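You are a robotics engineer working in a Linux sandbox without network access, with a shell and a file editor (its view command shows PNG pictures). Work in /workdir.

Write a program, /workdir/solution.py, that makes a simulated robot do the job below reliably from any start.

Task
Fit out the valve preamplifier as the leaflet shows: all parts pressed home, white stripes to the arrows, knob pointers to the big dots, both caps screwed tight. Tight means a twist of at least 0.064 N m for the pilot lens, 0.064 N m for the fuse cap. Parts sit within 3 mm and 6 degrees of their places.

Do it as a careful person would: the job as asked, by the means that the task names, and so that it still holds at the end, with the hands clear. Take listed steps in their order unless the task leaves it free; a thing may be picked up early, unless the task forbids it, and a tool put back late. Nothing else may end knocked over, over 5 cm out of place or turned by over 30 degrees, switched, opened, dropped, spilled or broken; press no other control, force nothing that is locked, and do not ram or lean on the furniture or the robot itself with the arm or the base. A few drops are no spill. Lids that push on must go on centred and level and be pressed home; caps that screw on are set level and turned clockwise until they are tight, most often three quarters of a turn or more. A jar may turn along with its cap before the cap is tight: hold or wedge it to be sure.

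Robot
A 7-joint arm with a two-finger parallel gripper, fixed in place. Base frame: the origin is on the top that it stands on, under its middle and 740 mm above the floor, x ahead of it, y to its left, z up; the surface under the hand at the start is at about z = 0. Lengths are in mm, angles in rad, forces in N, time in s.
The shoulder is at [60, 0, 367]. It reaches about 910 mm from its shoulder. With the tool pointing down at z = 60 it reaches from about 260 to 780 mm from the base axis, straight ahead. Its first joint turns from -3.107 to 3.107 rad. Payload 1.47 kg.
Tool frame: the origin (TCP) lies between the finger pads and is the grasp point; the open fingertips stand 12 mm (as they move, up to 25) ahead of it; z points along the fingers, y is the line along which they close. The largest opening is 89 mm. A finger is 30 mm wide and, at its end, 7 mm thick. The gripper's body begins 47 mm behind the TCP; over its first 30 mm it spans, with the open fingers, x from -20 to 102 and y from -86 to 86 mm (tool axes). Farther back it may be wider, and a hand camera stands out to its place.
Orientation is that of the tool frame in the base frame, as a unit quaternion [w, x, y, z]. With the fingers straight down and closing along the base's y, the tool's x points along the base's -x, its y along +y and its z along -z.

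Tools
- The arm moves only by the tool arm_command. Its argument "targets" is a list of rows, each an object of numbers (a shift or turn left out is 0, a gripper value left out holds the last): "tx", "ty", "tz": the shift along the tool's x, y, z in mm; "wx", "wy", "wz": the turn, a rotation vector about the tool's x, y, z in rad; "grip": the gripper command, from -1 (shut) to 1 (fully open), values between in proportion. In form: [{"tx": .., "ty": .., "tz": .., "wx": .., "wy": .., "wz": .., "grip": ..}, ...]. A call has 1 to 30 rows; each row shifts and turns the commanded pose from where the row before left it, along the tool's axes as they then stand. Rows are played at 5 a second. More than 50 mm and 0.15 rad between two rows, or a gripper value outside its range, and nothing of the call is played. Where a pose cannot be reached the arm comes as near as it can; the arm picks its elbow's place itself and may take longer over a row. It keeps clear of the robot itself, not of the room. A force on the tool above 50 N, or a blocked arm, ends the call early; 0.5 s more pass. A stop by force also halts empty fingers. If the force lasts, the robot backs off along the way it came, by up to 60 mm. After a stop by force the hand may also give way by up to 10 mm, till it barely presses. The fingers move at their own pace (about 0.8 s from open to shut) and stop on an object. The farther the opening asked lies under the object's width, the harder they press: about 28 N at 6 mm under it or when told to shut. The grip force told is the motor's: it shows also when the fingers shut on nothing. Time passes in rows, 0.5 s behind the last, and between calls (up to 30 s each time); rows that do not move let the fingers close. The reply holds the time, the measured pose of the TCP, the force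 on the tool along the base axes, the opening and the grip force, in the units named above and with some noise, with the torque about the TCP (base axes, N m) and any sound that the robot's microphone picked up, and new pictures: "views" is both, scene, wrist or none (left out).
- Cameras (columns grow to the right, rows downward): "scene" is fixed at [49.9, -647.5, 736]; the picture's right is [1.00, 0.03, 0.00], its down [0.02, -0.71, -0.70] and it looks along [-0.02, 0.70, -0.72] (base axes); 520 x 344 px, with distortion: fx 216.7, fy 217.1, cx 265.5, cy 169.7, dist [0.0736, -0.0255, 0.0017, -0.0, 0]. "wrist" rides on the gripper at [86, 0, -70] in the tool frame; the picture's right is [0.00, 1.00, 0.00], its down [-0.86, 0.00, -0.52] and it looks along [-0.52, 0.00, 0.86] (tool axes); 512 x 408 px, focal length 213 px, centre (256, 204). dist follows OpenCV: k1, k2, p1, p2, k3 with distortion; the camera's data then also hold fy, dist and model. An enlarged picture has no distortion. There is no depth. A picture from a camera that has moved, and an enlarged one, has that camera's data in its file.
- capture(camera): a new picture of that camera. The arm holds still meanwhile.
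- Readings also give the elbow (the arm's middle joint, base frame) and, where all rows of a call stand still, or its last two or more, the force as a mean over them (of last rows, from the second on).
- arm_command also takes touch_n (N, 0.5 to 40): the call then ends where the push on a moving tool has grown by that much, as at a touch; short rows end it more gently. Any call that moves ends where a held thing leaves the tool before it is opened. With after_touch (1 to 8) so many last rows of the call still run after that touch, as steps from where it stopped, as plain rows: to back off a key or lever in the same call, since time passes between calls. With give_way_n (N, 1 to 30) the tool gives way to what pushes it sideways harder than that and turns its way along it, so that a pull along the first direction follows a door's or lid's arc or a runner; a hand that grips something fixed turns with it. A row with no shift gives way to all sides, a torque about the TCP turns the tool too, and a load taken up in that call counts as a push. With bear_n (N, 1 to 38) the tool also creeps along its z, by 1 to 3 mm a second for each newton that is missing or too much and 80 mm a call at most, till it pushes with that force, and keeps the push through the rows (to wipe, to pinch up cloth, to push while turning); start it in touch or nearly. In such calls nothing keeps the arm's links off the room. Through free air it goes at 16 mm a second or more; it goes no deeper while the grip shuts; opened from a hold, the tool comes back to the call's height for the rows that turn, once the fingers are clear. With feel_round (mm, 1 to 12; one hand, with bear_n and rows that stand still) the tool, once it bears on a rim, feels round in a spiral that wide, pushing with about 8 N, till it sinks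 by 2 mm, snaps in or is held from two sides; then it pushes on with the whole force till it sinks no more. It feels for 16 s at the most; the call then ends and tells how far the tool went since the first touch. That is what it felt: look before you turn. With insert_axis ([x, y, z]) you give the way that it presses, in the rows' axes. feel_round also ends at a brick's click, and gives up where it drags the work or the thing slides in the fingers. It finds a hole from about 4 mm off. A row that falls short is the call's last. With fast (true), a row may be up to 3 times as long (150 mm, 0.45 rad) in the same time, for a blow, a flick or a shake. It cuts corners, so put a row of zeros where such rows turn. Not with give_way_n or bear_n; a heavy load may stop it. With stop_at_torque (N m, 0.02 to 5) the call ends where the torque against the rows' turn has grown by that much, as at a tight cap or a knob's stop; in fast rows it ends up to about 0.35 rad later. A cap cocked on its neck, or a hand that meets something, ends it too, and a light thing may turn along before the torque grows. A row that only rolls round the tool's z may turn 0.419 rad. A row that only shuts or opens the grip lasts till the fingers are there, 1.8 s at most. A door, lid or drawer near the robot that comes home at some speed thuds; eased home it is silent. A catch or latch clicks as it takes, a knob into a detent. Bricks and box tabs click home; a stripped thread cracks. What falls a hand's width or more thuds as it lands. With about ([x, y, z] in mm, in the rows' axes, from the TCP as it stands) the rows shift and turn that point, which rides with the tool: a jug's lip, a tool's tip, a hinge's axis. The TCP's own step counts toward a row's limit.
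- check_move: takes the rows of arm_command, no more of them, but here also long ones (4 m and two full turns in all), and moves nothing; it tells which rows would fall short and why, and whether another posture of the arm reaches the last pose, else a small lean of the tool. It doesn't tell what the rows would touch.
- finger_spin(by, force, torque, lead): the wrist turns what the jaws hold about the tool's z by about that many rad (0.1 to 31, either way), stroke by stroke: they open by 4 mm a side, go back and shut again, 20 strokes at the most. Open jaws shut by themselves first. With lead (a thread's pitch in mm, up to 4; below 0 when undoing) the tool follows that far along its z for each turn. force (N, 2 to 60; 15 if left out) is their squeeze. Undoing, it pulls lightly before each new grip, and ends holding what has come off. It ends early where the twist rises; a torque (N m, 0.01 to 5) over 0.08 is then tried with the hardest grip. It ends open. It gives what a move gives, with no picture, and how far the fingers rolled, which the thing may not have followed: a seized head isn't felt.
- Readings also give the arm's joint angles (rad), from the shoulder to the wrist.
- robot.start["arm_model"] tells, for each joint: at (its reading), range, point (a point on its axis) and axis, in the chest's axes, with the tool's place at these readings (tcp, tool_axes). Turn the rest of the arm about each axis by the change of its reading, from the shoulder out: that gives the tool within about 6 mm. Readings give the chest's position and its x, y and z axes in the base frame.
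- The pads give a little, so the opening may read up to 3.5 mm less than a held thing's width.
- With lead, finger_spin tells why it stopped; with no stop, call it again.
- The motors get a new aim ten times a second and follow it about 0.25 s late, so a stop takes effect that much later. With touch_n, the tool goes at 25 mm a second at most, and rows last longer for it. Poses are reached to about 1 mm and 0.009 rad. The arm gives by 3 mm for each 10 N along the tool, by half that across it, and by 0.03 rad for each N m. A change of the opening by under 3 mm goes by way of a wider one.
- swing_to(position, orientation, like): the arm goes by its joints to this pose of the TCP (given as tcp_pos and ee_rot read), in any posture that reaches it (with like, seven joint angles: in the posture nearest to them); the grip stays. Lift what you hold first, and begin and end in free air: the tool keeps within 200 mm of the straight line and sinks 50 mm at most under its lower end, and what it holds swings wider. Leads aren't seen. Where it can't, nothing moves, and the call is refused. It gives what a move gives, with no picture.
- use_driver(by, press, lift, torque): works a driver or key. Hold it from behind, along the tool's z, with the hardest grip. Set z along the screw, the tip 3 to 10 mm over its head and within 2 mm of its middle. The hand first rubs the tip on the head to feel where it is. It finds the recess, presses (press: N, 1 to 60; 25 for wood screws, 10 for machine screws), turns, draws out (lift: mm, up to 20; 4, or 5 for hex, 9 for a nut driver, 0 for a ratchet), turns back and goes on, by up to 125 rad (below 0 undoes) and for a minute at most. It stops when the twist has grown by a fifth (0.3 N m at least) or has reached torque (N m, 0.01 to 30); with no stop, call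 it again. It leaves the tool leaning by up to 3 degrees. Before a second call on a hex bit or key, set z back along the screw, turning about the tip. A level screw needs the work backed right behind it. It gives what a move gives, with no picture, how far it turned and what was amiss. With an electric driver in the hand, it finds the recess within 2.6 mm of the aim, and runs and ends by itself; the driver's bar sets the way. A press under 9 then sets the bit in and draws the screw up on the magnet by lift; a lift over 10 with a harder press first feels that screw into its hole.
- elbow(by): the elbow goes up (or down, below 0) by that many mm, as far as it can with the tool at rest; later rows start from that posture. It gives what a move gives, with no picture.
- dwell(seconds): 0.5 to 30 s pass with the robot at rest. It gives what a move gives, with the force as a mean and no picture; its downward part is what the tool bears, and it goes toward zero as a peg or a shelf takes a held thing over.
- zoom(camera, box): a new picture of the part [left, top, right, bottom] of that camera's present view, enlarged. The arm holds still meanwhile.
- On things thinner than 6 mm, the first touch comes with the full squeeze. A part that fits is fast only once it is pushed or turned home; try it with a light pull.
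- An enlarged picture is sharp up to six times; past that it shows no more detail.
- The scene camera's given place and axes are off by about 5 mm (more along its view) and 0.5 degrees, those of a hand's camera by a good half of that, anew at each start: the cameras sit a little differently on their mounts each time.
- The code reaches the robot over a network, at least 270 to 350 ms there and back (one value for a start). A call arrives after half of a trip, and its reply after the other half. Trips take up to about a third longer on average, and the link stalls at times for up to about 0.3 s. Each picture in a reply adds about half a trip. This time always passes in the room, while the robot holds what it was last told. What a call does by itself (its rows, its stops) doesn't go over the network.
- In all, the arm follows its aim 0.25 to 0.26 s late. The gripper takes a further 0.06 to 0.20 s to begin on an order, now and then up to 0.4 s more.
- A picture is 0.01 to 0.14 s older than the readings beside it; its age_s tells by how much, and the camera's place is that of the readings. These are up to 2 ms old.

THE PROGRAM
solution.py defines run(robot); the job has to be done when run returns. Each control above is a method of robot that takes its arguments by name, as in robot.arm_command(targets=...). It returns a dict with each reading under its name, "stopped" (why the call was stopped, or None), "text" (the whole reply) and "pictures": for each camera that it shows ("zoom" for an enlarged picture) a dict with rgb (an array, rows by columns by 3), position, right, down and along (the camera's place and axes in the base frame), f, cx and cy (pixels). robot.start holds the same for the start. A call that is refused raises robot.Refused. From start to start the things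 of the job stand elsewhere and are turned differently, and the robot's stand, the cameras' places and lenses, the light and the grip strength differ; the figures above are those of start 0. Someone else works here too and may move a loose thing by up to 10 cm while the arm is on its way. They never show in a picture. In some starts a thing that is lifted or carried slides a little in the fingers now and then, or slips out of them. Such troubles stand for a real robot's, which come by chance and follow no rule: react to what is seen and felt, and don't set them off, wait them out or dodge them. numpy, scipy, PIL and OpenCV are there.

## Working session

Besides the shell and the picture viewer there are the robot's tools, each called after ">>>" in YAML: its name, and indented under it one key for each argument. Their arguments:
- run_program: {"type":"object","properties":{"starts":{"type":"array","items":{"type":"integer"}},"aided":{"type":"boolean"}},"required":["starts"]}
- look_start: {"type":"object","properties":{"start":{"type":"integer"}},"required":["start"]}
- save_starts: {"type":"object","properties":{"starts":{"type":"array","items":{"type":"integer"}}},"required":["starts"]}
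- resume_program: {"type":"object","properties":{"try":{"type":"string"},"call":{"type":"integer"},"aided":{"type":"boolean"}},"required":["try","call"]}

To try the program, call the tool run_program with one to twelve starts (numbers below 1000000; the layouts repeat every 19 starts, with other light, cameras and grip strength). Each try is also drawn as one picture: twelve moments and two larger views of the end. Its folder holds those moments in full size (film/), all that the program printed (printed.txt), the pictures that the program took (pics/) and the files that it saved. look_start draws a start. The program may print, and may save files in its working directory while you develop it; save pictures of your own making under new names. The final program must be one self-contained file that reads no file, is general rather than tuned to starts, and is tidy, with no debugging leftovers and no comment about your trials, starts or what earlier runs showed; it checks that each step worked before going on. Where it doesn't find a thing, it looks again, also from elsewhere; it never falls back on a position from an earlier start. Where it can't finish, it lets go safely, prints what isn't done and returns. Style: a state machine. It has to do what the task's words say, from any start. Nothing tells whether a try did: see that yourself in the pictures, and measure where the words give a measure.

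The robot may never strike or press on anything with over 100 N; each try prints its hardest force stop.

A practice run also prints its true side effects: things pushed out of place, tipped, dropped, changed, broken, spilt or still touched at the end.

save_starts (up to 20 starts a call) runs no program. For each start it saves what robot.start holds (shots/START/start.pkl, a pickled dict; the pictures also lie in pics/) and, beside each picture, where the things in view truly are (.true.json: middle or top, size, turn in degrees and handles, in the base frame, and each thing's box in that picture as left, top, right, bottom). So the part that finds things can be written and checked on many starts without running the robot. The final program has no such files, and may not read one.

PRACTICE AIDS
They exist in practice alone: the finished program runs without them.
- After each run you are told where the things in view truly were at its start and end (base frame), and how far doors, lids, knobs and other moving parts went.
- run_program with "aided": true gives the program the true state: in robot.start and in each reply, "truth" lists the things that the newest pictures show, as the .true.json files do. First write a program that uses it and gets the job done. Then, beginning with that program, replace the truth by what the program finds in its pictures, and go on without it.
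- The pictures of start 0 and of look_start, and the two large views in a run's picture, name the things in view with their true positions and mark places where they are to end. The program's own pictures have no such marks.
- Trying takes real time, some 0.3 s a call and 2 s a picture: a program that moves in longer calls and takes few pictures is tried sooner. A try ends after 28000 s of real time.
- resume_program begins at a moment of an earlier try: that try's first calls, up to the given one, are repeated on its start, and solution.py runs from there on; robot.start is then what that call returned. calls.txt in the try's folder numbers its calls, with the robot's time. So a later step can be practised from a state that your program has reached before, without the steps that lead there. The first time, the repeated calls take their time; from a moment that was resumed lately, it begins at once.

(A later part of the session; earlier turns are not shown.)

```bash
cd /workdir; for s in 66 85 69; do echo "=== $s"; cut -c1-220 runs/025_start$s/debug.txt | head -70; done
```

```text
=== 66
 straighten [1.302, -0.625, -1.23, 2.309, -0.646, 1.157, -2.705] -> [-0.059, -0.337, -0.017, 2.171, -0.005, 1.302, 1.147]
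calibrated ['0.95'] [ 335.  -208.2   -0. ] [-0.5 -1.3 -4.2  3.5  0.4  0.9]
 straighten [-0.22, -1.203, -0.963, 2.382, -0.876, 1.672, -0.737] -> [-1.443, -0.333, -0.047, 2.168, -0.019, 1.309, -1.141]
calibrated ['0.95'] [ 335.  -208.2   -0. ] [-0.9 -1.9 -4.3  1.9  1.4  1.5]
survey [ 335.  -208.2   -0. ] 179.9 19 [-0.862 -1.942 -4.252  0.002  0.001  0.002]
early []
== fuse cap t 125
 identify fuse cap [ -82. -330.   12.] 0.62: [('fuse cap', '0.51', '0.64'), ('fuse cap', '0.51', '0.64'), ('black knob', '0.36', '0.29'), ('lens', '0.18', '0.33')]
 study fuse cap [ -80.8 -330.6   12.2] [ 0. -0.  1.] mark 1.00 views 2 
 plan 1.4 [  11. -424.    0.] slant 0 gap 7.0 w 23.0
 still there: share 0.78 moved [-0.1  0.4  0. ] mark 0.0 1.00
 take miss [ 0.  -0.3 -0.1] width 22.9 force [ 0.2  0.1 -0.9] 28.0
 in hand: 0.87/0.87 [0. 0. 0.] share 0.92 moved [-0.   0.  -0.1] 0.0 mark 0.0 0.00 
 trim [-1.5  0.9] [ 0.5 -0.2] [-0.3 -0.2] [-0.3 -0.2] [-0.3 -0.2] put [ 0.3 -0.3  0.4] [0.  0.5 0. ] False
== fuse cap t 174
 straighten [-0.777, 0.407, -0.922, 2.285, 0.527, 0.674, 1.014] -> [-1.466, -0.335, -0.03, 2.169, -0.009, 1.306, 1.15]
 identify fuse cap [  11. -424.   12.] 0.51: [('fuse cap', '0.43', '0.75'), ('fuse cap', '0.43', '0.75'), ('black knob', '0.31', '0.34'), ('lens', '0.19', '0.39')]
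 study fuse cap [  12.2 -424.    12. ] [-0.  0.  1.] mark 1.00 views 2 
 plan 1.7 seat slant 0 gap 7.0 w 23.0
 still there: share 0.90 moved [ 0.  -0.1 -0. ] mark 0.0 1.00
 take miss [-0.1 -0.4  0.5] width 22.3 force [-0.5  0.  -0.2] 27.6
carry: it found no way there; nothing moved
 recover [ 425. -410.  448.] [ 0.  -0.1  0.1] 22.3 None [-0.482, -0.244, -0.328, 2.278, -1.028, 0.377, -0.923] 
 straighten [-0.435, -0.286, -0.339, 2.218, -0.904, 0.466, -1.058] -> [-0.859, -0.337, 0.012, 2.171, 0.003, 1.306, -1.164]
 replan 1.1 seat
carry: it found no way there; nothing moved
 recover [ 428. -407.  447.] [ 0.3  0.1 -0.7] 22.3 None [-0.422, -0.248, -0.379, 2.278, -1.026, 0.38, -0.925] 
 straighten [-0.377, -0.29, -0.386, 2.217, -0.906, 0.471, -1.054] -> [-0.864, -0.333, 0.023, 2.168, 0.009, 1.307, -1.166]
 replan 1.1 seat
carry: it found no way there; nothing moved
 recover [ 426. -407.  446.] [ 0.1  0.1 -0.4] 22.3 None [-0.429, -0.25, -0.377, 2.283, -1.03, 0.37, -0.925] 
 straighten [-0.382, -0.295, -0.384, 2.225, -0.908, 0.464, -1.058] -> [-0.864, -0.333, 0.021, 2.169, 0.007, 1.306, -1.166]
 replan 1.3 [ -97. -352.   -0.]
 in hand: 0.79/0.42 [-4.    2.    0.05] share 0.33 SLID? 0.79 moved [-0.9  0.  -4.2] 2.8 mark 0.0 0.00 
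 trim [ 0.5 -0.2] [-0.5  0.1] [-0.4 -0. ] [0.5 0.2] [ 0.6 -0.1] put [-0.1  0.8 -0.2] [-0.3  0.   0.5] False
== fuse cap t 272
 identify fuse cap [ -97. -352.   12.] 0.43: [('fuse cap', '0.56', '0.70'), ('fuse cap', '0.55', '0.71'), ('black knob', '0.41', '0.26'), ('lens', '0.19', '0.29')]
 study fuse cap [ -97.8 -349.9   12.2] [ 0. -0.  1.] mark 1.00 views 2 
 plan 1.4 [  11. -424.    0.] slant 0 gap 7.0 w 23.0
 still there: share 0.81 moved [ 0.2 -0.6 -0. ] mark 0.0 1.00
 take miss [ 0.4 -0.5  0.5] width 22.0 force [-0.1 -0.2 -0.6] 28.2
 in hand: 0.91/0.91 [0. 0. 0.] share 0.92 moved [-0.1  0.  -0.1] 0.0 mark 0.0 0.00 
 trim [-0.3 -1.2] [0.3 0.7] [-0.1  0.2] [-0.1  0.2] [-0.1  0.2] put [0.2 0.4 0.4] [-0.5 -0.8 -0.2] False
== fuse cap t 314
 identify fuse cap [  11. -424.   12.] 0.55: [('fuse cap', '0.47', '0.73'), ('fuse cap', '0.46', '0.73'), ('black knob', '0.38', '0.29'), ('lens', '0.19', '0.36')]
 study fuse cap [  10.9 -423.8   12.1] [ 0. -0.  1.] mark 1.00 views 2 
 plan 1.7 seat slant 0 gap 7.0 w 23.0
 still there: share 0.94 moved [ 0.2 -0.2 -0. ] mark 0.0 1.00
 take miss [0.1 0.  0.1] width 22.8 force [0.3 0.6 0.4] 27.7
carry: it found no way there; nothing moved
 recover [ 432. -402.  443.] [ 0.2  0.7 -0.9] 22.8 None [-0.295, -0.26, -0.494, 2.286, -1.103, 0.37, -0.855] 
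 straighten [-0.25, -0.309, -0.496, 2.227, -0.976, 0.468, -0.991] -> [-0.834, -0.339, 0.01, 2.175, 0.002, 1.302, -1.164]
 replan 1.1 seat
carry: it found no way there; nothing moved
 recover [ 427. -407.  446.] [ 0.6 -0.7 -0.4] 22.8 None [-0.419, -0.248, -0.386, 2.279, -1.037, 0.375, -0.92] 
 straighten [-0.374, -0.291, -0.393, 2.22, -0.915, 0.468, -1.051] -> [-0.857, -0.337, 0.017, 2.171, 0.002, 1.306, -1.157]
 replan 1.1 seat
carry: it found no way there; nothing moved
 recover [ 428. -407.  445.] [ 0.  -0.3  0.1] 22.8 None [-0.412, -0.248, -0.389, 2.279, -1.044, 0.377, -0.913] 
 straighten [-0.367, -0.295, -0.394, 2.222, -0.922, 0.471, -1.045] -> [-0.815, -0.333, -0.016, 2.168, -0.009, 1.307, -1.154]
 replan 1.3 [ -97. -352.    0.]
 in hand: 0.74/0.74 [ 0.    1.   -0.05] share 0.68 moved [-0.5 -0.  -0.5] 0.2 mark 0.0 0.00 
 trim [-0.3 -0.2] [-0.3 -0.2] [-0.3 -0.2] [-0.3 -0.2] [-0.3 -0.2] put [-0.5 -0.5  0.7] [-0.1  0.2  0.5] False
== fuse cap t 406
 identify fuse cap [ -97. -352.   12.] 0.47: [('fuse cap', '0.56', '0.74'), ('fuse cap', '0.56', '0.74'), ('black knob', '0.42', '0.27'), ('lens', '0.19', '0.35')]
 study fuse cap [ -97.2 -352.3   12.1] [-0. -0.  1.] mark 1.00 views 2 
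 plan 1.4 [  11. -424.    0.] slant 0 gap 7.0 w 23.0
 still there: share 0.92 moved [-0.   0.2  0. ] mark 0.0 1.00
 take miss [ 0.5  0.5 -0.1] width 22.7 force [ 0.  -0.4  0.4] 27.8
 in hand: 0.93/0.93 [-1.  0.  0.] share 0.95 moved [-0.2 -0.  -0.3] 0.1 mark 0.0 0.00 
=== 85
calibrated ['0.94'] [ 334.4 -208.4   -0. ] [ 0.5  1.2 -0.1  7.4 -3.3  1.9]
 straighten [-0.162, -1.253, -0.955, 2.365, -0.909, 1.738, -0.691] -> [-1.449, -0.335, -0.045, 2.168, -0.014, 1.307, -1.15]
calibrated ['0.93'] [ 334.4 -208.5   -0. ] [-0.3  0.2 -0.2  5.1 -1.6  3.6]
survey [ 334.4 -208.5   -0. ] 179.9 19 [-0.294  0.189 -0.17   0.005 -0.002  0.004]
early []
== fuse cap t 122
 identify fuse cap [ -82. -330.   12.] 0.60: [('fuse cap', '0.48', '0.71'), ('fuse cap', '0.48', '0.67'), ('black knob', '0.32', '0.25'), ('lens', '0.16', '0.31')]
 study fuse cap [ -81.3 -330.6   12.1] [ 0. -0.  1.] mark 1.00 views 2 
 plan 1.4 [  10. -424.    0.] slant 0 gap 7.0 w 23.0
 still there: share 0.83 moved [0.6 0.1 0. ] mark 0.0 1.00
 take miss [0.4 0.3 0.1] width 22.8 force [ 0.3 -0.3  0.3] 28.6
 in hand: 0.90/0.90 [-1.  0.  0.] share 0.81 moved [-0.2 -0.  -0.2] 0.1 mark 0.0 0.00 
 trim [-0.4 -0.9] [0.  0.8] [ 0.3 -0.1] [ 0.3 -0.1] [ 0.3 -0.1] put [-0.2 -0.5 -0.1] [ 0.3 -0.6  0.7] False
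== fuse cap t 171
 identify fuse cap [  10. -424.   12.] 0.48: [('fuse cap', '0.42', '0.60'), ('fuse cap', '0.42', '0.59'), ('black knob', '0.35', '0.33'), ('lens', '0.18', '0.26')]
 study fuse cap [   9.6 -424.6   12.1] [ 0. -0.  1.] mark 1.00 views 2 
 plan 1.7 seat slant 0 gap 7.0 w 23.0
 still there: share 0.79 moved [ 0.4 -0.4  0. ] mark 0.0 1.00
 take miss [ 0.6  1.4 -0.8] width 22.6 force [0.4 0.2 2.2] 28.4
carry: it found no way there; nothing moved
 recover [ 444. -392.  460.] [-0.4  0.1 -0.1] 22.6 None [0.099, -0.38, -0.819, 2.272, -1.312, 0.435, -0.667] 
 straighten [0.131, -0.431, -0.791, 2.211, -1.194, 0.532, -0.798] -> [-0.763, -0.335, -0.024, 2.169, -0.01, 1.307, -1.148]
 replan 1.1 seat
carry: it found no way there; nothing moved
 recover [ 426. -408.  446.] [-0.4  0.5  0. ] 22.6 None [-0.386, -0.251, -0.417, 2.279, -1.044, 0.377, -0.915] 
 straighten [-0.342, -0.295, -0.422, 2.22, -0.925, 0.469, -1.042] -> [-0.855, -0.335, 0.014, 2.169, 0.003, 1.306, -1.157]
 replan 1.1 seat
carry: it found no way there; nothing moved
 recover [ 425. -409.  446.] [-0.3 -0.6  0.1] 22.6 None [-0.431, -0.248, -0.377, 2.281, -1.049, 0.372, -0.913] 
 straighten [-0.386, -0.295, -0.387, 2.225, -0.923, 0.464, -1.049] -> [-0.86, -0.335, 0.014, 2.168, 0.002, 1.311, -1.159]
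 replan 1.2 [706.  68.   0.]
 in hand: 0.76/0.75 [ 1.   0.  -0.1] share 0.92 moved [-0.2 -0.  -0.1] 0.0 mark 0.0 0.00 
 trim [-0.4 -0.3] [-1.  -0.2] [1.1 0.2] [ 1. -0.] [-0.2 -0. ] put [-0.7 -0.4  0.6] [-0.5 -0.3  0.1] False
== fuse cap t 274
 identify fuse cap [706.  68.  12.] 0.42: [('fuse cap', '0.70', '0.56'), ('fuse cap', '0.70', '0.57'), ('black knob', '0.48', '0.26'), ('lens', '0.22', '0.27')]
 study fuse cap [706.3  68.3  12.2] [ 0. -0.  1.] mark 1.00 views 2 
 plan 1.3 [706.  68.   0.] slant 0 gap 7.0 w 23.0
 still there: share 0.82 moved [-0.1  0.6 -0. ] mark 0.0 1.00
 take miss [-1.  -0.9  0.1] width 22.5 force [0.6 0.1 0.5] 27.9
 in hand: 0.82/0.82 [ 0.    0.   -0.05] share 0.89 moved [-0.1  0.   0. ] 0.0 mark 0.0 0.00 
 trim [ 1.  -0.7] [-0.2 -0.2] [-0.2 -0.2] [-0.2 -0.2] [-0.2 -0.2] put [-0.3 -0.1  0.3] [ 0.5 -0.3 -0.5] False
== fuse cap t 317
 identify fuse cap [706.  68.  12.] 0.70: [('fuse cap', '0.61', '0.73'), ('fuse cap', '0.60', '0.75'), ('black knob', '0.40', '0.26'), ('lens', '0.22', '0.25')]
 study fuse cap [705.1  67.9  12.1] [0. 0. 1.] mark 1.00 views 2 
 plan 1.3 [706.  68.   0.] slant 0 gap 7.0 w 23.0
 still there: share 0.88 moved [-0.5  0.  -0. ] mark 0.0 1.00
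 take miss [ 0.8 -0.   0.3] width 23.1 force [ 0.6 -0.1  0.2] 27.9
 in hand: 0.76/0.76 [ 1.    0.   -0.05] share 0.90 moved [ 0.2 -0.   0.3] 0.0 mark 0.0 0.00 
 trim [-0.8  0. ] [1.  0.9] [-0.  -0.1] [-0.  -0.1] [-0.  -0.1] put [-0.5  0.2 -0.2] [-0.3  0.   0.7] False
== fuse cap t 361
 identify fuse cap [706.  68.  12.] 0.60: [('fuse cap', '0.63', '0.64'), ('fuse cap', '0.63', '0.64'), ('black knob', '0.43', '0.21'), ('lens', '0.22', '0.33')]
 study fuse cap [705.6  67.9  12.1] [-0.  0.  1.] mark 1.00 views 2 
 plan 1.3 [706.  68.   0.] slant 0 gap 7.0 w 23.0
 still there: share 0.81 moved [-0.2 -0.6 -0. ] mark 0.0 1.00
 take miss [-0.3  0.1 -0.2] width 22.5 force [0.  0.4 0.8] 28.0
 in hand: 0.72/0.72 [ 0.    0.   -0.05] share 0.73 moved [-0.3 -0.  -0.3] 0.1 mark 0.0 0.00 
 trim [ 0.3 -0.9] [-1.2  0.6] [ 0.9 -0.4] [-1.  -0.8] [ 0.1 -0.2] put [1.  0.1 0.3] [-0.4 -1.5  0.3] False
== fuse cap t 413
 identify fuse cap [706.  68.  12.] 0.63: [('fuse cap', '0.70', '0.66'), ('fuse cap', '0.70', '0.65'), ('black knob', '0.43', '0.27'), ('lens', '0.22', '0.31')]
 study fuse cap [707.5  67.8  12.1] [0. 0. 1.] mark 1.00 views 2 
 plan 1.3 [706.  68.   0.] slant 0 gap 7.0 w 23.0
 still there: share 0.85 moved [-0.6 -0.5 -0. ] mark 0.0 1.00
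 take miss [ 0.4  0.2 -0.2] width 22.9 force [0.2 0.  0.1] 28.2
 in hand: 0.77/0.77 [-1. -1.  0.] share 0.85 moved [-0.1 -0.  -0.2] 0.0 mark 0.0 0.00 
 trim [-0.4 -0.5] [-0.6 -0.4] [ 0.3 -0.4] [0.6 0.8] [1.4 0.5] put [-0.9 -0.5  0.5] [-0.3  0.3  0.3] False
== fuse cap t 461
 identify fuse cap [706.  68.  12.] 0.70: [('fuse cap', '0.69', '0.65'), ('fuse cap', '0.69', '0.65'), ('black knob', '0.43', '0.20'), ('lens', '0.23', '0.26')]
 study fuse cap [705.9  67.9  12.1] [-0.  0.  1.] mark 1.00 views 2 
 plan 1.3 [706.  68.   0.] slant 0 gap 7.0 w 23.0
 still there: share 0.81 moved [-0.2 -0.7 -0. ] mark 0.0 1.00
=== 69
calibrated ['0.94'] [275.9 190.2  -0. ] [ 2.1  0.7 -0.8  2.3 -3.6 -3.4]
 straighten [-0.237, -1.182, -0.958, 2.386, -0.869, 1.66, -0.752] -> [-1.443, -0.332, -0.049, 2.166, -0.016, 1.309, -1.147]
 straighten [0.052, -0.607, 1.119, 2.855, 0.318, 0.73, -1.335] -> [0.796, -0.337, 0.016, 2.173, 0.003, 1.304, -1.164]
calibrated ['0.94'] [275.9 190.2  -0. ] [ 2.3  0.1 -1.   0.7 -4.1 -3.3]
survey [275.9 190.2  -0. ] -90.0 19 [ 2.258  0.129 -1.031  0.001 -0.004 -0.003]
early []
== fuse cap t 132
 identify fuse cap [ 471. -232.   12.] 0.64: [('fuse cap', '0.49', '0.64'), ('fuse cap', '0.49', '0.64'), ('black knob', '0.31', '0.29'), ('lens', '0.19', '0.29')]
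 study fuse cap [ 470.8 -231.5   12.2] [ 0. -0.  1.] mark 1.00 views 2 
 plan 1.3 [ 480. -302.    0.] slant 0 gap 7.0 w 23.0
 still there: share 0.74 moved [0.1 0.3 0. ] mark 0.0 1.00
 take miss [-0.  -0.5 -0.1] width 22.2 force [-0.1 -0.4 -0.5] 28.0
 in hand: 0.68/0.68 [0. 0. 0.] share 0.90 moved [0.1 0.  0. ] 0.1 mark 0.0 0.00 
 trim [-1.4  0.5] [1.1 0.1] [0.7 0.2] [-0.3  0.6] [ 0.7 -0.9] put [0.4 0.3 0.3] [-0.5  0.1  0.3] False
== fuse cap t 184
 straighten [0.257, 0.949, -0.944, 1.953, 1.061, 0.85, 1.489] -> [-0.63, -0.337, 0.003, 2.169, -0.002, 1.307, 1.143]
 identify fuse cap [ 480. -302.   12.] 0.49: [('fuse cap', '0.46', '0.75'), ('fuse cap', '0.46', '0.75'), ('black knob', '0.29', '0.29'), ('lens', '0.19', '0.35')]
 study fuse cap [ 479.8 -301.8   12. ] [ 0. -0.  1.] mark 1.00 views 2 
 plan 1.6 seat slant 0 gap 7.0 w 23.0
 still there: share 0.83 moved [0.2 0.5 0. ] mark 0.0 1.00
 take miss [ 0.1  0.1 -0.4] width 22.5 force [ 0.7 -0.2  0.1] 27.6
carry: it found no way there; nothing moved
 recover [582. 155. 453.] [-0.4 -0.2  0.6] 22.5 None [0.553, -0.257, -0.234, 2.286, -0.977, 0.372, -0.977] 
 straighten [0.597, -0.293, -0.246, 2.222, -0.848, 0.459, -1.112] -> [0.291, -0.335, -0.005, 2.168, 0.0, 1.307, -1.159]
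 replan 1.1 seat
carry: it found no way there; nothing moved
 recover [582. 166. 446.] [ 0.8 -0.8 -0.8] 22.5 None [0.714, -0.248, -0.372, 2.281, -1.035, 0.374, -0.922] 
 straighten [0.754, -0.291, -0.375, 2.222, -0.908, 0.466, -1.058] -> [0.304, -0.337, 0.003, 2.169, -0.002, 1.306, -1.161]
 replan 1.1 seat
carry: it found no way there; nothing moved
 recover [582. 164. 446.] [-0.1 -0.2  0.1] 22.5 None [0.714, -0.251, -0.377, 2.285, -1.025, 0.377, -0.927] 
 straighten [0.747, -0.293, -0.375, 2.224, -0.916, 0.461, -1.047] -> [0.304, -0.335, -0.002, 2.168, 0.002, 1.309, -1.164]
 replan 1.2 [ 528. -206.    0.]
 in hand: 0.80/0.80 [-1.    0.   -0.05] share 0.99 moved [-0.7  0.  -0.7] 0.2 mark 0.0 0.00 
 trim [-0.  -1.5] [-0.6 -0.9] [0.7 0.4] [-0.5 -0.3] [-0.2 -0.1] put [-0.   0.1  0.7] [ 0.5 -0.1  0.7] False
== fuse cap t 284
 identify fuse cap [ 528. -206.   12.] 0.46: [('fuse cap', '0.49', '0.75'), ('fuse cap', '0.49', '0.74'), ('black knob', '0.33', '0.33'), ('lens', '0.18', '0.33')]
 study fuse cap [ 528.7 -205.8   12.1] [-0.  0.  1.] mark 1.00 views 2 
 plan 1.3 [ 492. -290.    0.] slant 0 gap 7.0 w 23.0
 still there: share 0.91 moved [ 0.1 -0.7  0. ] mark 0.0 1.00
 take miss [-0.4 -0.8 -0.8] width 22.5 force [ 0.2 -0.1  0.5] 28.2
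 in hand: 0.70/0.70 [ 1.    0.   -0.05] share 0.92 moved [-0.  -0.  -0.1] 0.0 mark 0.0 0.00 
 trim [-1.4 -0.1] [-1.3 -0.2] [-0.3 -0.3] [0.5 1.3] [0.5 0.1] put [0.3 0.6 0.1] [ 0.2  0.6 -0.2] False
== fuse cap t 338
 identify fuse cap [ 492. -290.   12.] 0.49: [('fuse cap', '0.46', '0.75'), ('fuse cap', '0.45', '0.76'), ('black knob', '0.30', '0.31'), ('lens', '0.17', '0.28')]
 study fuse cap [ 492.  -288.9   12.1] [0. 0. 1.] mark 1.00 views 2 
 plan 1.3 [ 480. -302.    0.] slant 0 gap 7.0 w 23.0
 still there: share 0.87 moved [-0.2 -0.1  0. ] mark 0.0 1.00
 take miss [-1.   0.7 -0.5] width 23.1 force [-0.2 -0.6 -0.1] 28.1
 in hand: 0.73/0.73 [0.   0.   0.05] share 0.90 moved [ 0.1  0.  -0.1] 0.0 mark 0.0 0.00 
 trim [-0.9  0.2] [0.5 0.2] [-0.1  0.4] [ 0.9 -0.2] [-0.4  0.4] put [ 0.  -1.1  0.4] [-1.1 -0.8  0. ] False
== fuse cap t 385
 identify fuse cap [ 480. -302.   12.] 0.45: [('fuse cap', '0.43', '0.74'), ('fuse cap', '0.43', '0.77'), ('black knob', '0.27', '0.25'), ('lens', '0.14', '0.40')]
 study fuse cap [ 479.9 -302.5   12.2] [-0.  0.  1.] mark 1.00 views 2 
 plan 1.3 [ 468. -314.    0.] slant 0 gap 7.0 w 23.0
 still there: share 0.86 moved [-0.4 -1.1  0. ] mark 0.0 1.00
 take miss [ 0.6  0.2 -0.3] width 22.3 force [-0.6  0.5 -0.7] 28.0
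 in hand: 0.60/0.60 [-1.    0.    0.05] share 0.91 moved [-0.3 -0.  -0.3] 0.0 mark 0.0 0.00 
 trim [ 0.1 -1.3] [-0.5 -1. ] [-0.4  0.6] [0.6 0.2] [-0.4  0.2] put [0.4 0.5 0.7] [0.1 0.  0.7] False
== fuse cap t 439
 identify fuse cap [ 468. -314.   12.] 0.43: [('fuse cap', '0.43', '0.61'), ('fuse cap', '0.42', '0.60'), ('black knob', '0.27', '0.28'), ('lens', '0.15', '0.28')]
 study fuse cap [ 468.3 -313.4   12.2] [ 0. -0.  1.] mark 1.00 views 2 
 plan 1.3 [ 468. -314.    0.] slant 0 gap 7.0 w 23.0
 still there: share 0.89 moved [-0.2  0.   0. ] mark 0.0 1.00
 take miss [-0.1  0.3  0.3] width 22.4 force [-0.6  0.3 -0.1] 28.1
 in hand: 0.67/0.67 [-1.  0.  0.] share 0.93 moved [-0.3  0.  -0.3] 0.0 mark 0.0 0.00 
 trim [-0.3 -0.3] [-0.1  0.8] [ 0.8 -0.4] [ 0.6 -0.7] [-0.3 -0.8] put [-0.2  0.5  0.7] [-0.4  0.   0.7] False
== fuse cap t 487
 identify fuse cap [ 468. -314.   12.] 0.43: [('fuse cap', '0.44', '0.68'), ('fuse cap', '0.44', '0.72'), ('black knob', '0.28', '0.29'), ('lens', '0.16', '0.33')]
 study fuse cap [ 466.9 -313.1   12.2] [-0.  0.  1.] mark 1.00 views 2 
```

```bash
cd /workdir; cat src/00_head.py src/10_arm.py src/60_pilot.py
```

```text
"""Fits out the valve preamplifier in the order of its leaflet.

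Lengths are in mm, angles in rad, forces in N; places are in the base frame
unless a name says otherwise.
"""
import re
from collections import Counter
from copy import copy
from dataclasses import dataclass, replace
from enum import Enum, auto
from functools import cached_property, lru_cache
from itertools import islice, product

import cv2
import numpy as np
from scipy import ndimage
from scipy.spatial.transform import Rotation

cv2.setNumThreads(1)

# ------------------------------------------------------------------ geometry

X, Y, Z = np.eye(3)
DEG = np.pi / 180
SIDES = np.arange(36) * 10 * DEG


def vec(*values):
    return np.array(values, float)


def norm(v):
    return np.linalg.norm(v, axis=-1)


def unit(v):
    return v / np.maximum(norm(v), 1e-9)[..., None]


def dot(a, b):
    return np.sum(a * b, -1)


def square_to(way, v):
    """What is left of v without its part along this unit vector."""
    return v - way * dot(v, way)[..., None]


def wrap(angle):
    return (angle + np.pi) % (2 * np.pi) - np.pi


def turn(rotvec):
    return Rotation.from_rotvec(np.reshape(rotvec, (-1, 3))).as_matrix().reshape(np.shape(rotvec) + (3,))


def rotvec_of(matrix):
    return Rotation.from_matrix(matrix).as_rotvec()


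def heading_of(v):
    return np.arctan2(v[..., 1], v[..., 0])


def level(heading):
    """The level unit vector with this heading."""
    return np.stack([np.cos(heading), np.sin(heading), 0 * heading], -1)


def angle_between(a, b):
    return np.arccos(np.clip(dot(unit(a), unit(b)), -1, 1))


def axes_from(z, x):
    """Axes whose z is given and whose x is as near as can be to the one given."""
    z = unit(z)
    x = square_to(z, x)
    x = unit(x if norm(x) > 1e-6 else np.cross(z, Y if abs(z[1]) < 0.9 else X))
    return np.column_stack([x, np.cross(z, x), z])


class Pose:
    """A place p and axes R."""

    def __init__(self, p=(0, 0, 0), R=None):
        self.p = np.array(p, float)
        self.R = np.eye(3) if R is None else np.array(R, float)

    def __matmul__(self, other):
        return Pose(self.p + self.R @ other.p, self.R @ other.R)

    def inverse(self):
        return Pose(-self.R.T @ self.p, self.R.T)

    def out(self, points):
        return np.asarray(points) @ self.R.T + self.p

    def into(self, points):
        return (np.asarray(points) - self.p) @ self.R

    def shifted(self, by):
        return Pose(self.p + by, self.R)

    def nudged(self, step):
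        """Shifted by step[:3] and turned in place by the rotation vector step[3:]."""
        return Pose(self.p + step[:3], turn(step[3:]) @ self.R)

    def blend(self, other, share):
        return self.nudged(share * np.r_[other.p - self.p, rotvec_of(other.R @ self.R.T)])

    def gap(self, other):
        return norm(other.p - self.p), norm(rotvec_of(other.R @ self.R.T))


def upright(p, heading=0.0):
    return Pose(p, turn(Z * heading))


def alike(a, b):
    return norm(a.p - b.p) < 40 and np.sum(a.R * b.R) > 2.95


def unlike(choices, poses_of):
    """These choices without those whose poses are nearly those of an earlier one."""
    kept = []
    for choice in choices:
        poses = poses_of(choice)
        if not any(all(map(alike, poses, earlier)) for earlier in kept):
            kept.append(poses)
            yield choice


# ----------------------------------------------------------------------- arm

SHOULDER = vec(60, 0, 367)
UPPER_ARM, FOREARM, WRIST_OFFSET, FLANGE = 297.7, 351.2, 76.0, 247.0
NEAREST_UPRIGHT, NEAREST_FLIPPED = 224.0, 152.0
SHUT, FULL_OPENING = 1.0, 88.8
LENS_PLACE = vec(86, 0, -70)
LENS_AXES = np.array([[0, 1, 0], [-0.8564, 0, -0.5164], [-0.5164, 0, 0.8564]]).T
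STRAIGHT_DOWN = np.diag([-1.0, 1, -1])


def bearing(p):
    return heading_of(p - SHOULDER)


def stretch(p):
    return norm((p - SHOULDER)[..., :2])


def wrist_axes(side, roll, lean):
    """Tool axes from a bearing, and a roll and a lean counted from it. At roll 0 the camera looks outward."""
    return turn(np.multiply.outer(side, Z)) @ turn(lean) @ turn(np.multiply.outer(roll, Z)) @ STRAIGHT_DOWN


def wrist_parts(p, R):
    """The roll and the lean of these tool axes at this place."""
    axes = turn(np.multiply.outer(-bearing(p), Z)) @ R
    lean = unit(np.cross(-Z, axes[..., 2])) * angle_between(-Z, axes[..., 2])[..., None]
    return heading_of(-(turn(-lean) @ axes)[..., 0]) % (2 * np.pi), lean


def links(p, R):
    """Roughly how the arm stands for these poses of the tool: where its wrist is, the way of its forearm,
    the way from the wrist to the tool's axis, and how far the wrist bends away from its dead point."""
    tool = R[..., 2]
    flange = p - FLANGE * tool - SHOULDER
    offset = outward = unit(square_to(tool, level(heading_of(flange))))
    for _ in range(3):
        wrist = flange - WRIST_OFFSET * offset
        span = norm(wrist) + 1e-6
        drop = np.arccos(np.clip((span ** 2 + FOREARM ** 2 - UPPER_ARM ** 2) / (2 * span * FOREARM), -1, 1))
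        pitch = np.arcsin(wrist[..., 2] / span) - drop - 12.7 * DEG
        forearm = np.cos(pitch)[..., None] * level(heading_of(wrist)) + np.sin(pitch)[..., None] * Z
        bend = dot(forearm, outward)
        offset = unit(square_to(tool, forearm) + outward * np.maximum(0.5 - bend, 0)[..., None])
    return SHOULDER + wrist, forearm, offset, bend


def joint_room(p, R):
    """The room left to stretch the arm and to fold it, from its base, and to roll, lean and bend its wrist; 1 is ample."""
    tool, back = R[..., 2], -R[..., 0]
    wrist, _, offset, bend = links(p, R)
    roll, lean = wrist_parts(p, R)
    roll = roll + wrap(np.arctan2(dot(np.cross(back, offset), tool), dot(back, offset)) - roll)
    span, folded = norm(wrist - SHOULDER), 135 + 500 * np.clip(0.1 - bend, 0, 0.32)
    return np.stack([(UPPER_ARM + FOREARM - 3 - span) / 50, (span - folded) / 50, (stretch(p - FLANGE * tool) - 170) / 50,
                     (np.pi - np.abs(roll - np.pi) - 0.35) / 0.6, (1.25 - norm(lean)) / 0.9, np.maximum(bend + 0.6, 0.3)])


def strain(p, R):
    """How awkward these poses are for the arm: from 0, to infinite where it cannot take them."""
    room = joint_room(p, R)
    return np.where(room.min(0) > 0, np.sum((1 - np.minimum(room, 1)) ** 2, 0), np.inf)


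def needs_flip(p, R):
    """Whether the tool is upright and so near the robot that the wrist has to stand on its far side."""
    return (stretch(p) < NEAREST_UPRIGHT) & (R[..., 2, 2] < -0.99)


def strain_with_flip(p, R):
    flips = (stretch(p) > NEAREST_FLIPPED - 3) & (np.abs(wrist_parts(p, R)[0] - 5) < 0.35)
    return np.where(needs_flip(p, R), np.where(flips, 0.8, np.inf), strain(p, R))


def arc(start, goal):
    """Poses along a swing round the base on which the wrist keeps off its end stop."""
    def spread(pose):
        roll, lean = wrist_parts(pose.p, pose.R)
        return np.r_[stretch(pose.p), bearing(pose.p), pose.p[2], roll, lean]

    first, last = spread(start), spread(goal)
    change = np.abs(last - first)
    way = np.hypot(norm(change[[0, 2]]), change[1] * max(first[0], last[0]))
    count = int(max(way / 46, (abs(last[1] + last[3] - first[1] - first[3]) + norm(change[4:])) / 0.14)) + 1
    return [Pose(SHOULDER * vec(1, 1, 0) + radius * level(side) + z * Z, wrist_axes(side, roll, lean))
            for radius, side, z, roll, *lean in np.linspace(first, last, count + 1)[1:]]


class Arm:
    """Moves the tool. Every move is counted from the measured pose, so that errors do not add up."""

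    def __init__(self, robot):
        self.robot = robot
        self.reply, self.model = robot.start, robot.start["arm_model"]
        self.news = ""

    @property
    def pose(self):
        w, x, y, z = self.reply["ee_rot"]
        return Pose(self.reply["tcp_pos"], Rotation.from_quat([x, y, z, w]).as_matrix())

    @property
    def force(self):
        return np.array(self.reply["ft_force"], float)

    @property
    def width(self):
        return float(self.reply["width"])

    @property
    def joints(self):
        return np.array(self.reply["joint angles"], float)

    def pose_at(self, joints):
        """Where the tool is with these joint angles."""
        model, pose = self.model, Pose(SHOULDER * Z)
        for angle, point, axis in zip(joints - model["at"], np.array(model["point"]), np.array(model["axis"])):
            pose = pose @ Pose(point, turn(axis * angle)) @ Pose(-point)
        return pose @ Pose(model["tcp"], np.transpose(model["tool_axes"]))

    def call(self, control, **arguments):
        """Works one of the robot's controls; tells whether nothing hindered it."""
        self.reply = getattr(self.robot, control)(**arguments)
        self.news += self.reply["text"]
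        return not self.hindrance

    @property
    def hindrance(self):
        return self.reply["stopped"] or next((words for words in ("out of reach", "leant on something") if words in self.reply["text"]), None)

    def rows(self, poses, step=48.0, roll=0.148):
        """The rows that lead in straight legs through these poses."""
        rows, at = [], self.pose
        for goal in poses:
            shift, angle = at.gap(goal)
            count = max(int(np.ceil(max(shift / step, angle / roll))), 1)
            for here in [at.blend(goal, (k + 1) / count) for k in range(count)]:
                move = at.inverse() @ here
                rows.append(dict(zip(("tx", "ty", "tz", "wx", "wy", "wz"), map(float, np.r_[move.p, rotvec_of(move.R)]))))
                at = here
        return rows

    def follow(self, poses, step=48.0, opening=None, **options):
        """Goes through these poses; tells whether nothing stopped it."""
        rows = self.rows(poses, step)
        if opening is not None:
            rows[0].update(self.grip_row(opening))
        return all(self.call("arm_command", targets=rows[first:first + 30], **options) for first in range(0, len(rows), 30))

    def shift(self, by, step=48.0, **options):
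        return self.follow([self.pose.shifted(by)], step, **options)

    def swing(self, joints, pieces=1):
        """Goes through free air to these joint angles, in so many swings."""
        for via in np.linspace(self.joints, joints, pieces + 1)[1:]:
            pose = self.pose_at(via)
            x, y, z, w = Rotation.from_matrix(pose.R).as_quat()
            self.call("swing_to", position=pose.p.tolist(), orientation=[w, x, y, z], like=via.tolist())

    def close_in(self, goal, way, stations, step=8.0, **options):
        """Nears a pose from along this way, halting at these distances to put its course right."""
        return all(self.follow([goal.shifted(way * distance)], step, **options) for distance in stations)

    def trim(self, goal, **options):
        """Takes out what the joints' friction has left of a miss across the upright."""
        for _ in range(5):
            print("", (self.pose.p - goal.p)[:2].round(1), end="")  # DEBUG
            if norm((self.pose.p - goal.p)[:2]) > 0.4 and not self.follow([self.pose.blend(goal, 0.7)], **options):
                return False
        return True

    def ease_off(self):
        """Takes back the push that the arm's springiness holds."""
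        for _ in range(5):
            if norm(self.force) > 3:
                self.shift(self.force * 0.25)

    @staticmethod
    def grip_row(opening):
        return {"grip": float(np.clip(2 * opening / FULL_OPENING - 1, -1, 1))}

    def grip(self, opening):
        self.call("arm_command", targets=[self.grip_row(opening)])

    def can_follow(self, opening, *legs):
        """Asks the robot whether, with this opening, it can go through these lists of poses one after the other."""
        some = [leg[k] for leg in legs for k in np.unique(np.linspace(len(leg) - 1, 0, 28 // len(legs)).round().astype(int))]
        rows = [{**row, **self.grip_row(opening)} for row in self.rows(some, 4000.0, 3.2)]
        try:
            return "every row is in reach" in self.robot.check_move(targets=rows)["text"]
        except self.robot.Refused:
            return len(legs) > 1 and self.can_follow(opening, *legs[:-1])


# ---------------------------------------------------------- moving and looking

class Trouble(Exception):
    """A move that did not go as planned."""


LEANS = np.array([0 * Z] + [0.35 * level(side) for side in np.arange(6) * np.pi / 3] + [0.7 * level(side * DEG) for side in (-130, -90, -50)])
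VIEW_ROLLS = np.arange(45, 320, 27) * DEG
PLAIN, FLIPPED = vec(0, -0.335, 0, 2.169, 0, 1.307, 0), vec(0.885, 0.13, -0.96, 1.94, -3.03, -1.13, 1.07)


class Pilot:
    """Takes the hand about without touching anything, and takes the pictures."""

    def __init__(self, arm, place):
        self.arm, self.place, self.lens = arm, place, Lens()
        self.load = np.zeros((0, 3))

    @property
    def opening(self):
        """The opening for looking about: wide, unless the hand holds something."""
        return None if len(self.load) else FULL_OPENING

    def relief(self):
        return Relief(self.place.solids(), SHOULDER, 1100, 4.0, (12, 28))

    def route(self, start, goal, points, relief):
        """The lowest way up, across and down that is free; None if there is none."""
        fallback = None
        for rise in (None, 0, 40, 80, 130, 190, 260):
            ends = [end if rise is None else end.shifted(Z * (max(start.p[2], goal.p[2]) + rise - end.p[2])) for end in (start, goal)]
            poses = [ends[0]] + arc(*ends)
            p, R = np.array([pose.p for pose in poses]), np.array([pose.R for pose in poses])
            between = [a.blend(b, 0.5) for a, b in zip(poses, poses[1:])]
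            room = relief.clearance(points, np.r_[p, [pose.p for pose in between]], np.r_[R, [pose.R for pose in between]]).min()
            if room and joint_room(p, R).min() > -0.1:
                if room == relief.margins[-1]:
                    return poses + [goal]
                fallback = fallback or poses + [goal]
        return fallback

    def hover(self, pose, points, relief):
        """The lowest pose straight above this one at which these points of the tool are well clear."""
        rises = np.arange(0, 260, 10.0)
        room = relief.clearance(points, pose.p + np.outer(rises, Z), np.tile(pose.R, (len(rises), 1, 1)))
        return pose.shifted(Z * rises[np.argmax(room > 0)])

    @property
    def is_flipped(self):
        return needs_flip(self.arm.pose.p, self.arm.pose.R) and abs(self.arm.joints[4]) > 1.9

    def straighten(self, anyway=False):
        """Brings the arm back to its plain posture, high above the bench, if it is flipped or has begun to wind itself up."""
        arm = self.arm
        if self.is_flipped:
            self.go_through([arm.pose.shifted(Z * 80), self.flipping_pose(arm.pose)], None)
            arm.swing(posture(PLAIN, bearing(arm.pose.p), 4.3), 3)
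        if anyway or abs(arm.joints[2]) > 0.9 or abs(arm.joints[4]) > 1.9:
            print(" straighten", arm.reply["joint angles"], end="")  # DEBUG
            joints = posture(PLAIN, np.clip(bearing(arm.pose.p), -1.5, 1.5), np.clip(wrist_parts(arm.pose.p, arm.pose.R)[0], 2, 4.3))
            rest = arm.pose_at(joints)
            arm.follow(self.route(arm.pose, rest, self.points(), self.relief()) or [arm.pose.shifted(Z * (rest.p[2] - arm.pose.p[2]))])
            if arm.pose.p[2] > 300:
                arm.swing(joints)
            print(" ->", arm.reply["joint angles"])  # DEBUG

    def flipping_pose(self, near):
        """Where the wrist is flipped on the way to a pose near the robot, and back on the way from it."""
        return self.arm.pose_at(posture(FLIPPED, bearing(near.p)))

    def points(self, opening=None):
        """Points all over the hand and what it holds, as it is and once it has this opening."""
        return np.r_[hand_points(*{round(self.arm.width), round(opening or self.arm.width)}), self.load]

    def go_through(self, poses, opening):
        arm = self.arm
        if not arm.follow([pose for pose, last in zip(poses, [arm.pose] + poses) if max(pose.gap(last)) > 1e-3] or poses, opening=opening):
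            raise Trouble(f"the arm was stopped on its way: {arm.hindrance}")

    def travel(self, goal, opening=None):
        if self.is_flipped:
            self.straighten()
        poses = self.route(self.arm.pose, goal, self.points(opening), self.relief())
        if poses is None:
            raise Trouble("there is no free way for the hand")
        self.go_through(poses, opening)

    def go_above(self, pose, opening=None):
        """Goes to where the hand hovers over this pose, with the wrist flipped if it has to be."""
        goal = self.hover(pose, self.points(opening), self.relief())
        if not needs_flip(goal.p, goal.R):
            return self.travel(goal, opening)
        if not self.is_flipped:
            self.travel(self.flipping_pose(goal), opening)
            self.arm.swing(posture(FLIPPED, bearing(goal.p)), 3)
            print(" flipped", self.arm.reply["joint angles"])  # DEBUG
        return self.go_through([goal.shifted(Z * 80), goal], opening)

    def rise(self):
        """Takes the hand straight up till it is well clear."""
        self.arm.follow([self.hover(self.arm.pose, self.points(), self.relief())], 20.0)

    def picture(self, box):
        reply = self.arm.robot.zoom(camera="wrist", box=[int(side) for side in box])
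        return Picture(reply["pictures"]["zoom"], self.lens, self.arm.width)

    def picture_of(self, point, radius):
        """An enlarged picture of a ball round this point."""
        local = (self.arm.pose @ Pose(LENS_PLACE, LENS_AXES)).into(point)
        half = np.clip(213 * radius * norm(local) / local[2] ** 2, 34, 204) * vec(512 / 408, 1)
        middle = np.clip(vec(256, 204) + 213 * local[:2] / local[2], half, vec(512, 408) - half)
        return self.picture(np.r_[middle - half, middle + half].round())

    def vantage(self, point, distance, slants, worth, screens):
        """The best free pose from which the camera sees this point; worth rates the ways from the point to the camera."""
        start = self.arm.pose
        ways = np.array([np.sin(slant) * level(side) + np.cos(slant) * Z for slant in slants for side in np.arange(24) * np.pi / 12])
        gains = worth(ways) - 5.0 * np.array([hidden(point[None], point + distance * way, screens)[0] for way in ways])
        rolls, leans = map(np.array, zip(*product(VIEW_ROLLS, LEANS)))
        R = np.tile(wrist_axes(bearing(point), rolls, leans), (len(ways), 1, 1))
        sights, gains = np.repeat(-distance * ways, len(rolls), 0), np.repeat(gains, len(rolls))
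        p, local = point - sights - R @ LENS_PLACE, np.einsum("ni,nij->nj", sights, R @ LENS_AXES)
        across, down = (local[:, :2] / np.maximum(local[:, 2:], 1)).T
        effort = norm(p - start.p) / 1500 + np.abs(wrist_parts(p, R)[0] - wrist_parts(start.p, start.R)[0]) / 8
        costs = 0.3 * strain(p, R) + effort + 0.3 * (across ** 2 + (down + 0.25) ** 2) - gains
        costs[(np.abs(across) > 0.8) | (down < -0.6) | (down > -0.1)] = np.inf
        best = np.argsort(costs)[:min(np.isfinite(costs).sum(), 500)]
        relief, points = self.relief(), self.points(self.opening)
        free = [Pose(p[k], R[k]) for k in best[relief.clearance(points, p[best], R[best]) == relief.margins[-1]][:40]]
        routes = filter(None, (self.route(start, pose, points, relief) for pose in unlike(free, lambda pose: [pose])))
        return next((poses[-1] for poses in islice(routes, 3) if self.arm.can_follow(self.opening or self.arm.width, poses)), None)

    def view(self, point, radius, distance, slants, worth, screens=()):
        """Goes to a good vantage and takes a picture there; None if there is none."""
        for farther in (1.0, 1.3, 1.0, 1.7):
            self.straighten(anyway=farther == 1.3)
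            pose = self.vantage(point, distance * farther, slants, worth, screens)
            if pose:
                self.travel(pose, self.opening)
                return self.picture_of(point, radius)
        return None

    def sweep(self, rounds):
        """Pictures of the whole bench, from high up."""
        pictures = []
        for radius, roll, lean, sides in rounds:
            self.straighten()
            for side in sides:
                if self.arm.follow(arc(self.arm.pose, sweep_pose(radius, roll, lean, side))):
                    pictures += [self.picture(box) for box in ((0, 0, 256, 230), (256, 0, 512, 230))]
        return pictures


def sweep_pose(radius, roll, lean, side):
    """A pose high above the bench; its angles are in degrees."""
    return Pose(SHOULDER * vec(1, 1, 0) + radius * level(side * DEG) + 340 * Z, wrist_axes(side * DEG, roll * DEG, -Y * lean * DEG))


def posture(joints, side, roll=np.pi):
    """These joint angles, with the arm turned to this bearing and the hand rolled."""
    return joints + vec(side, 0, 0, 0, 0, 0, np.pi - roll)


def apart_from(pictures, point, side):
    """Rates ways to the camera by how much they differ from those of these pictures, and lie to this side."""
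    def worth(ways):
        apart = [angle_between(ways, picture.camera.p - point) for picture in pictures]
        return np.min(apart + [np.full(len(ways), 1.3)], 0) + 3 * ways @ side
    return worth
```

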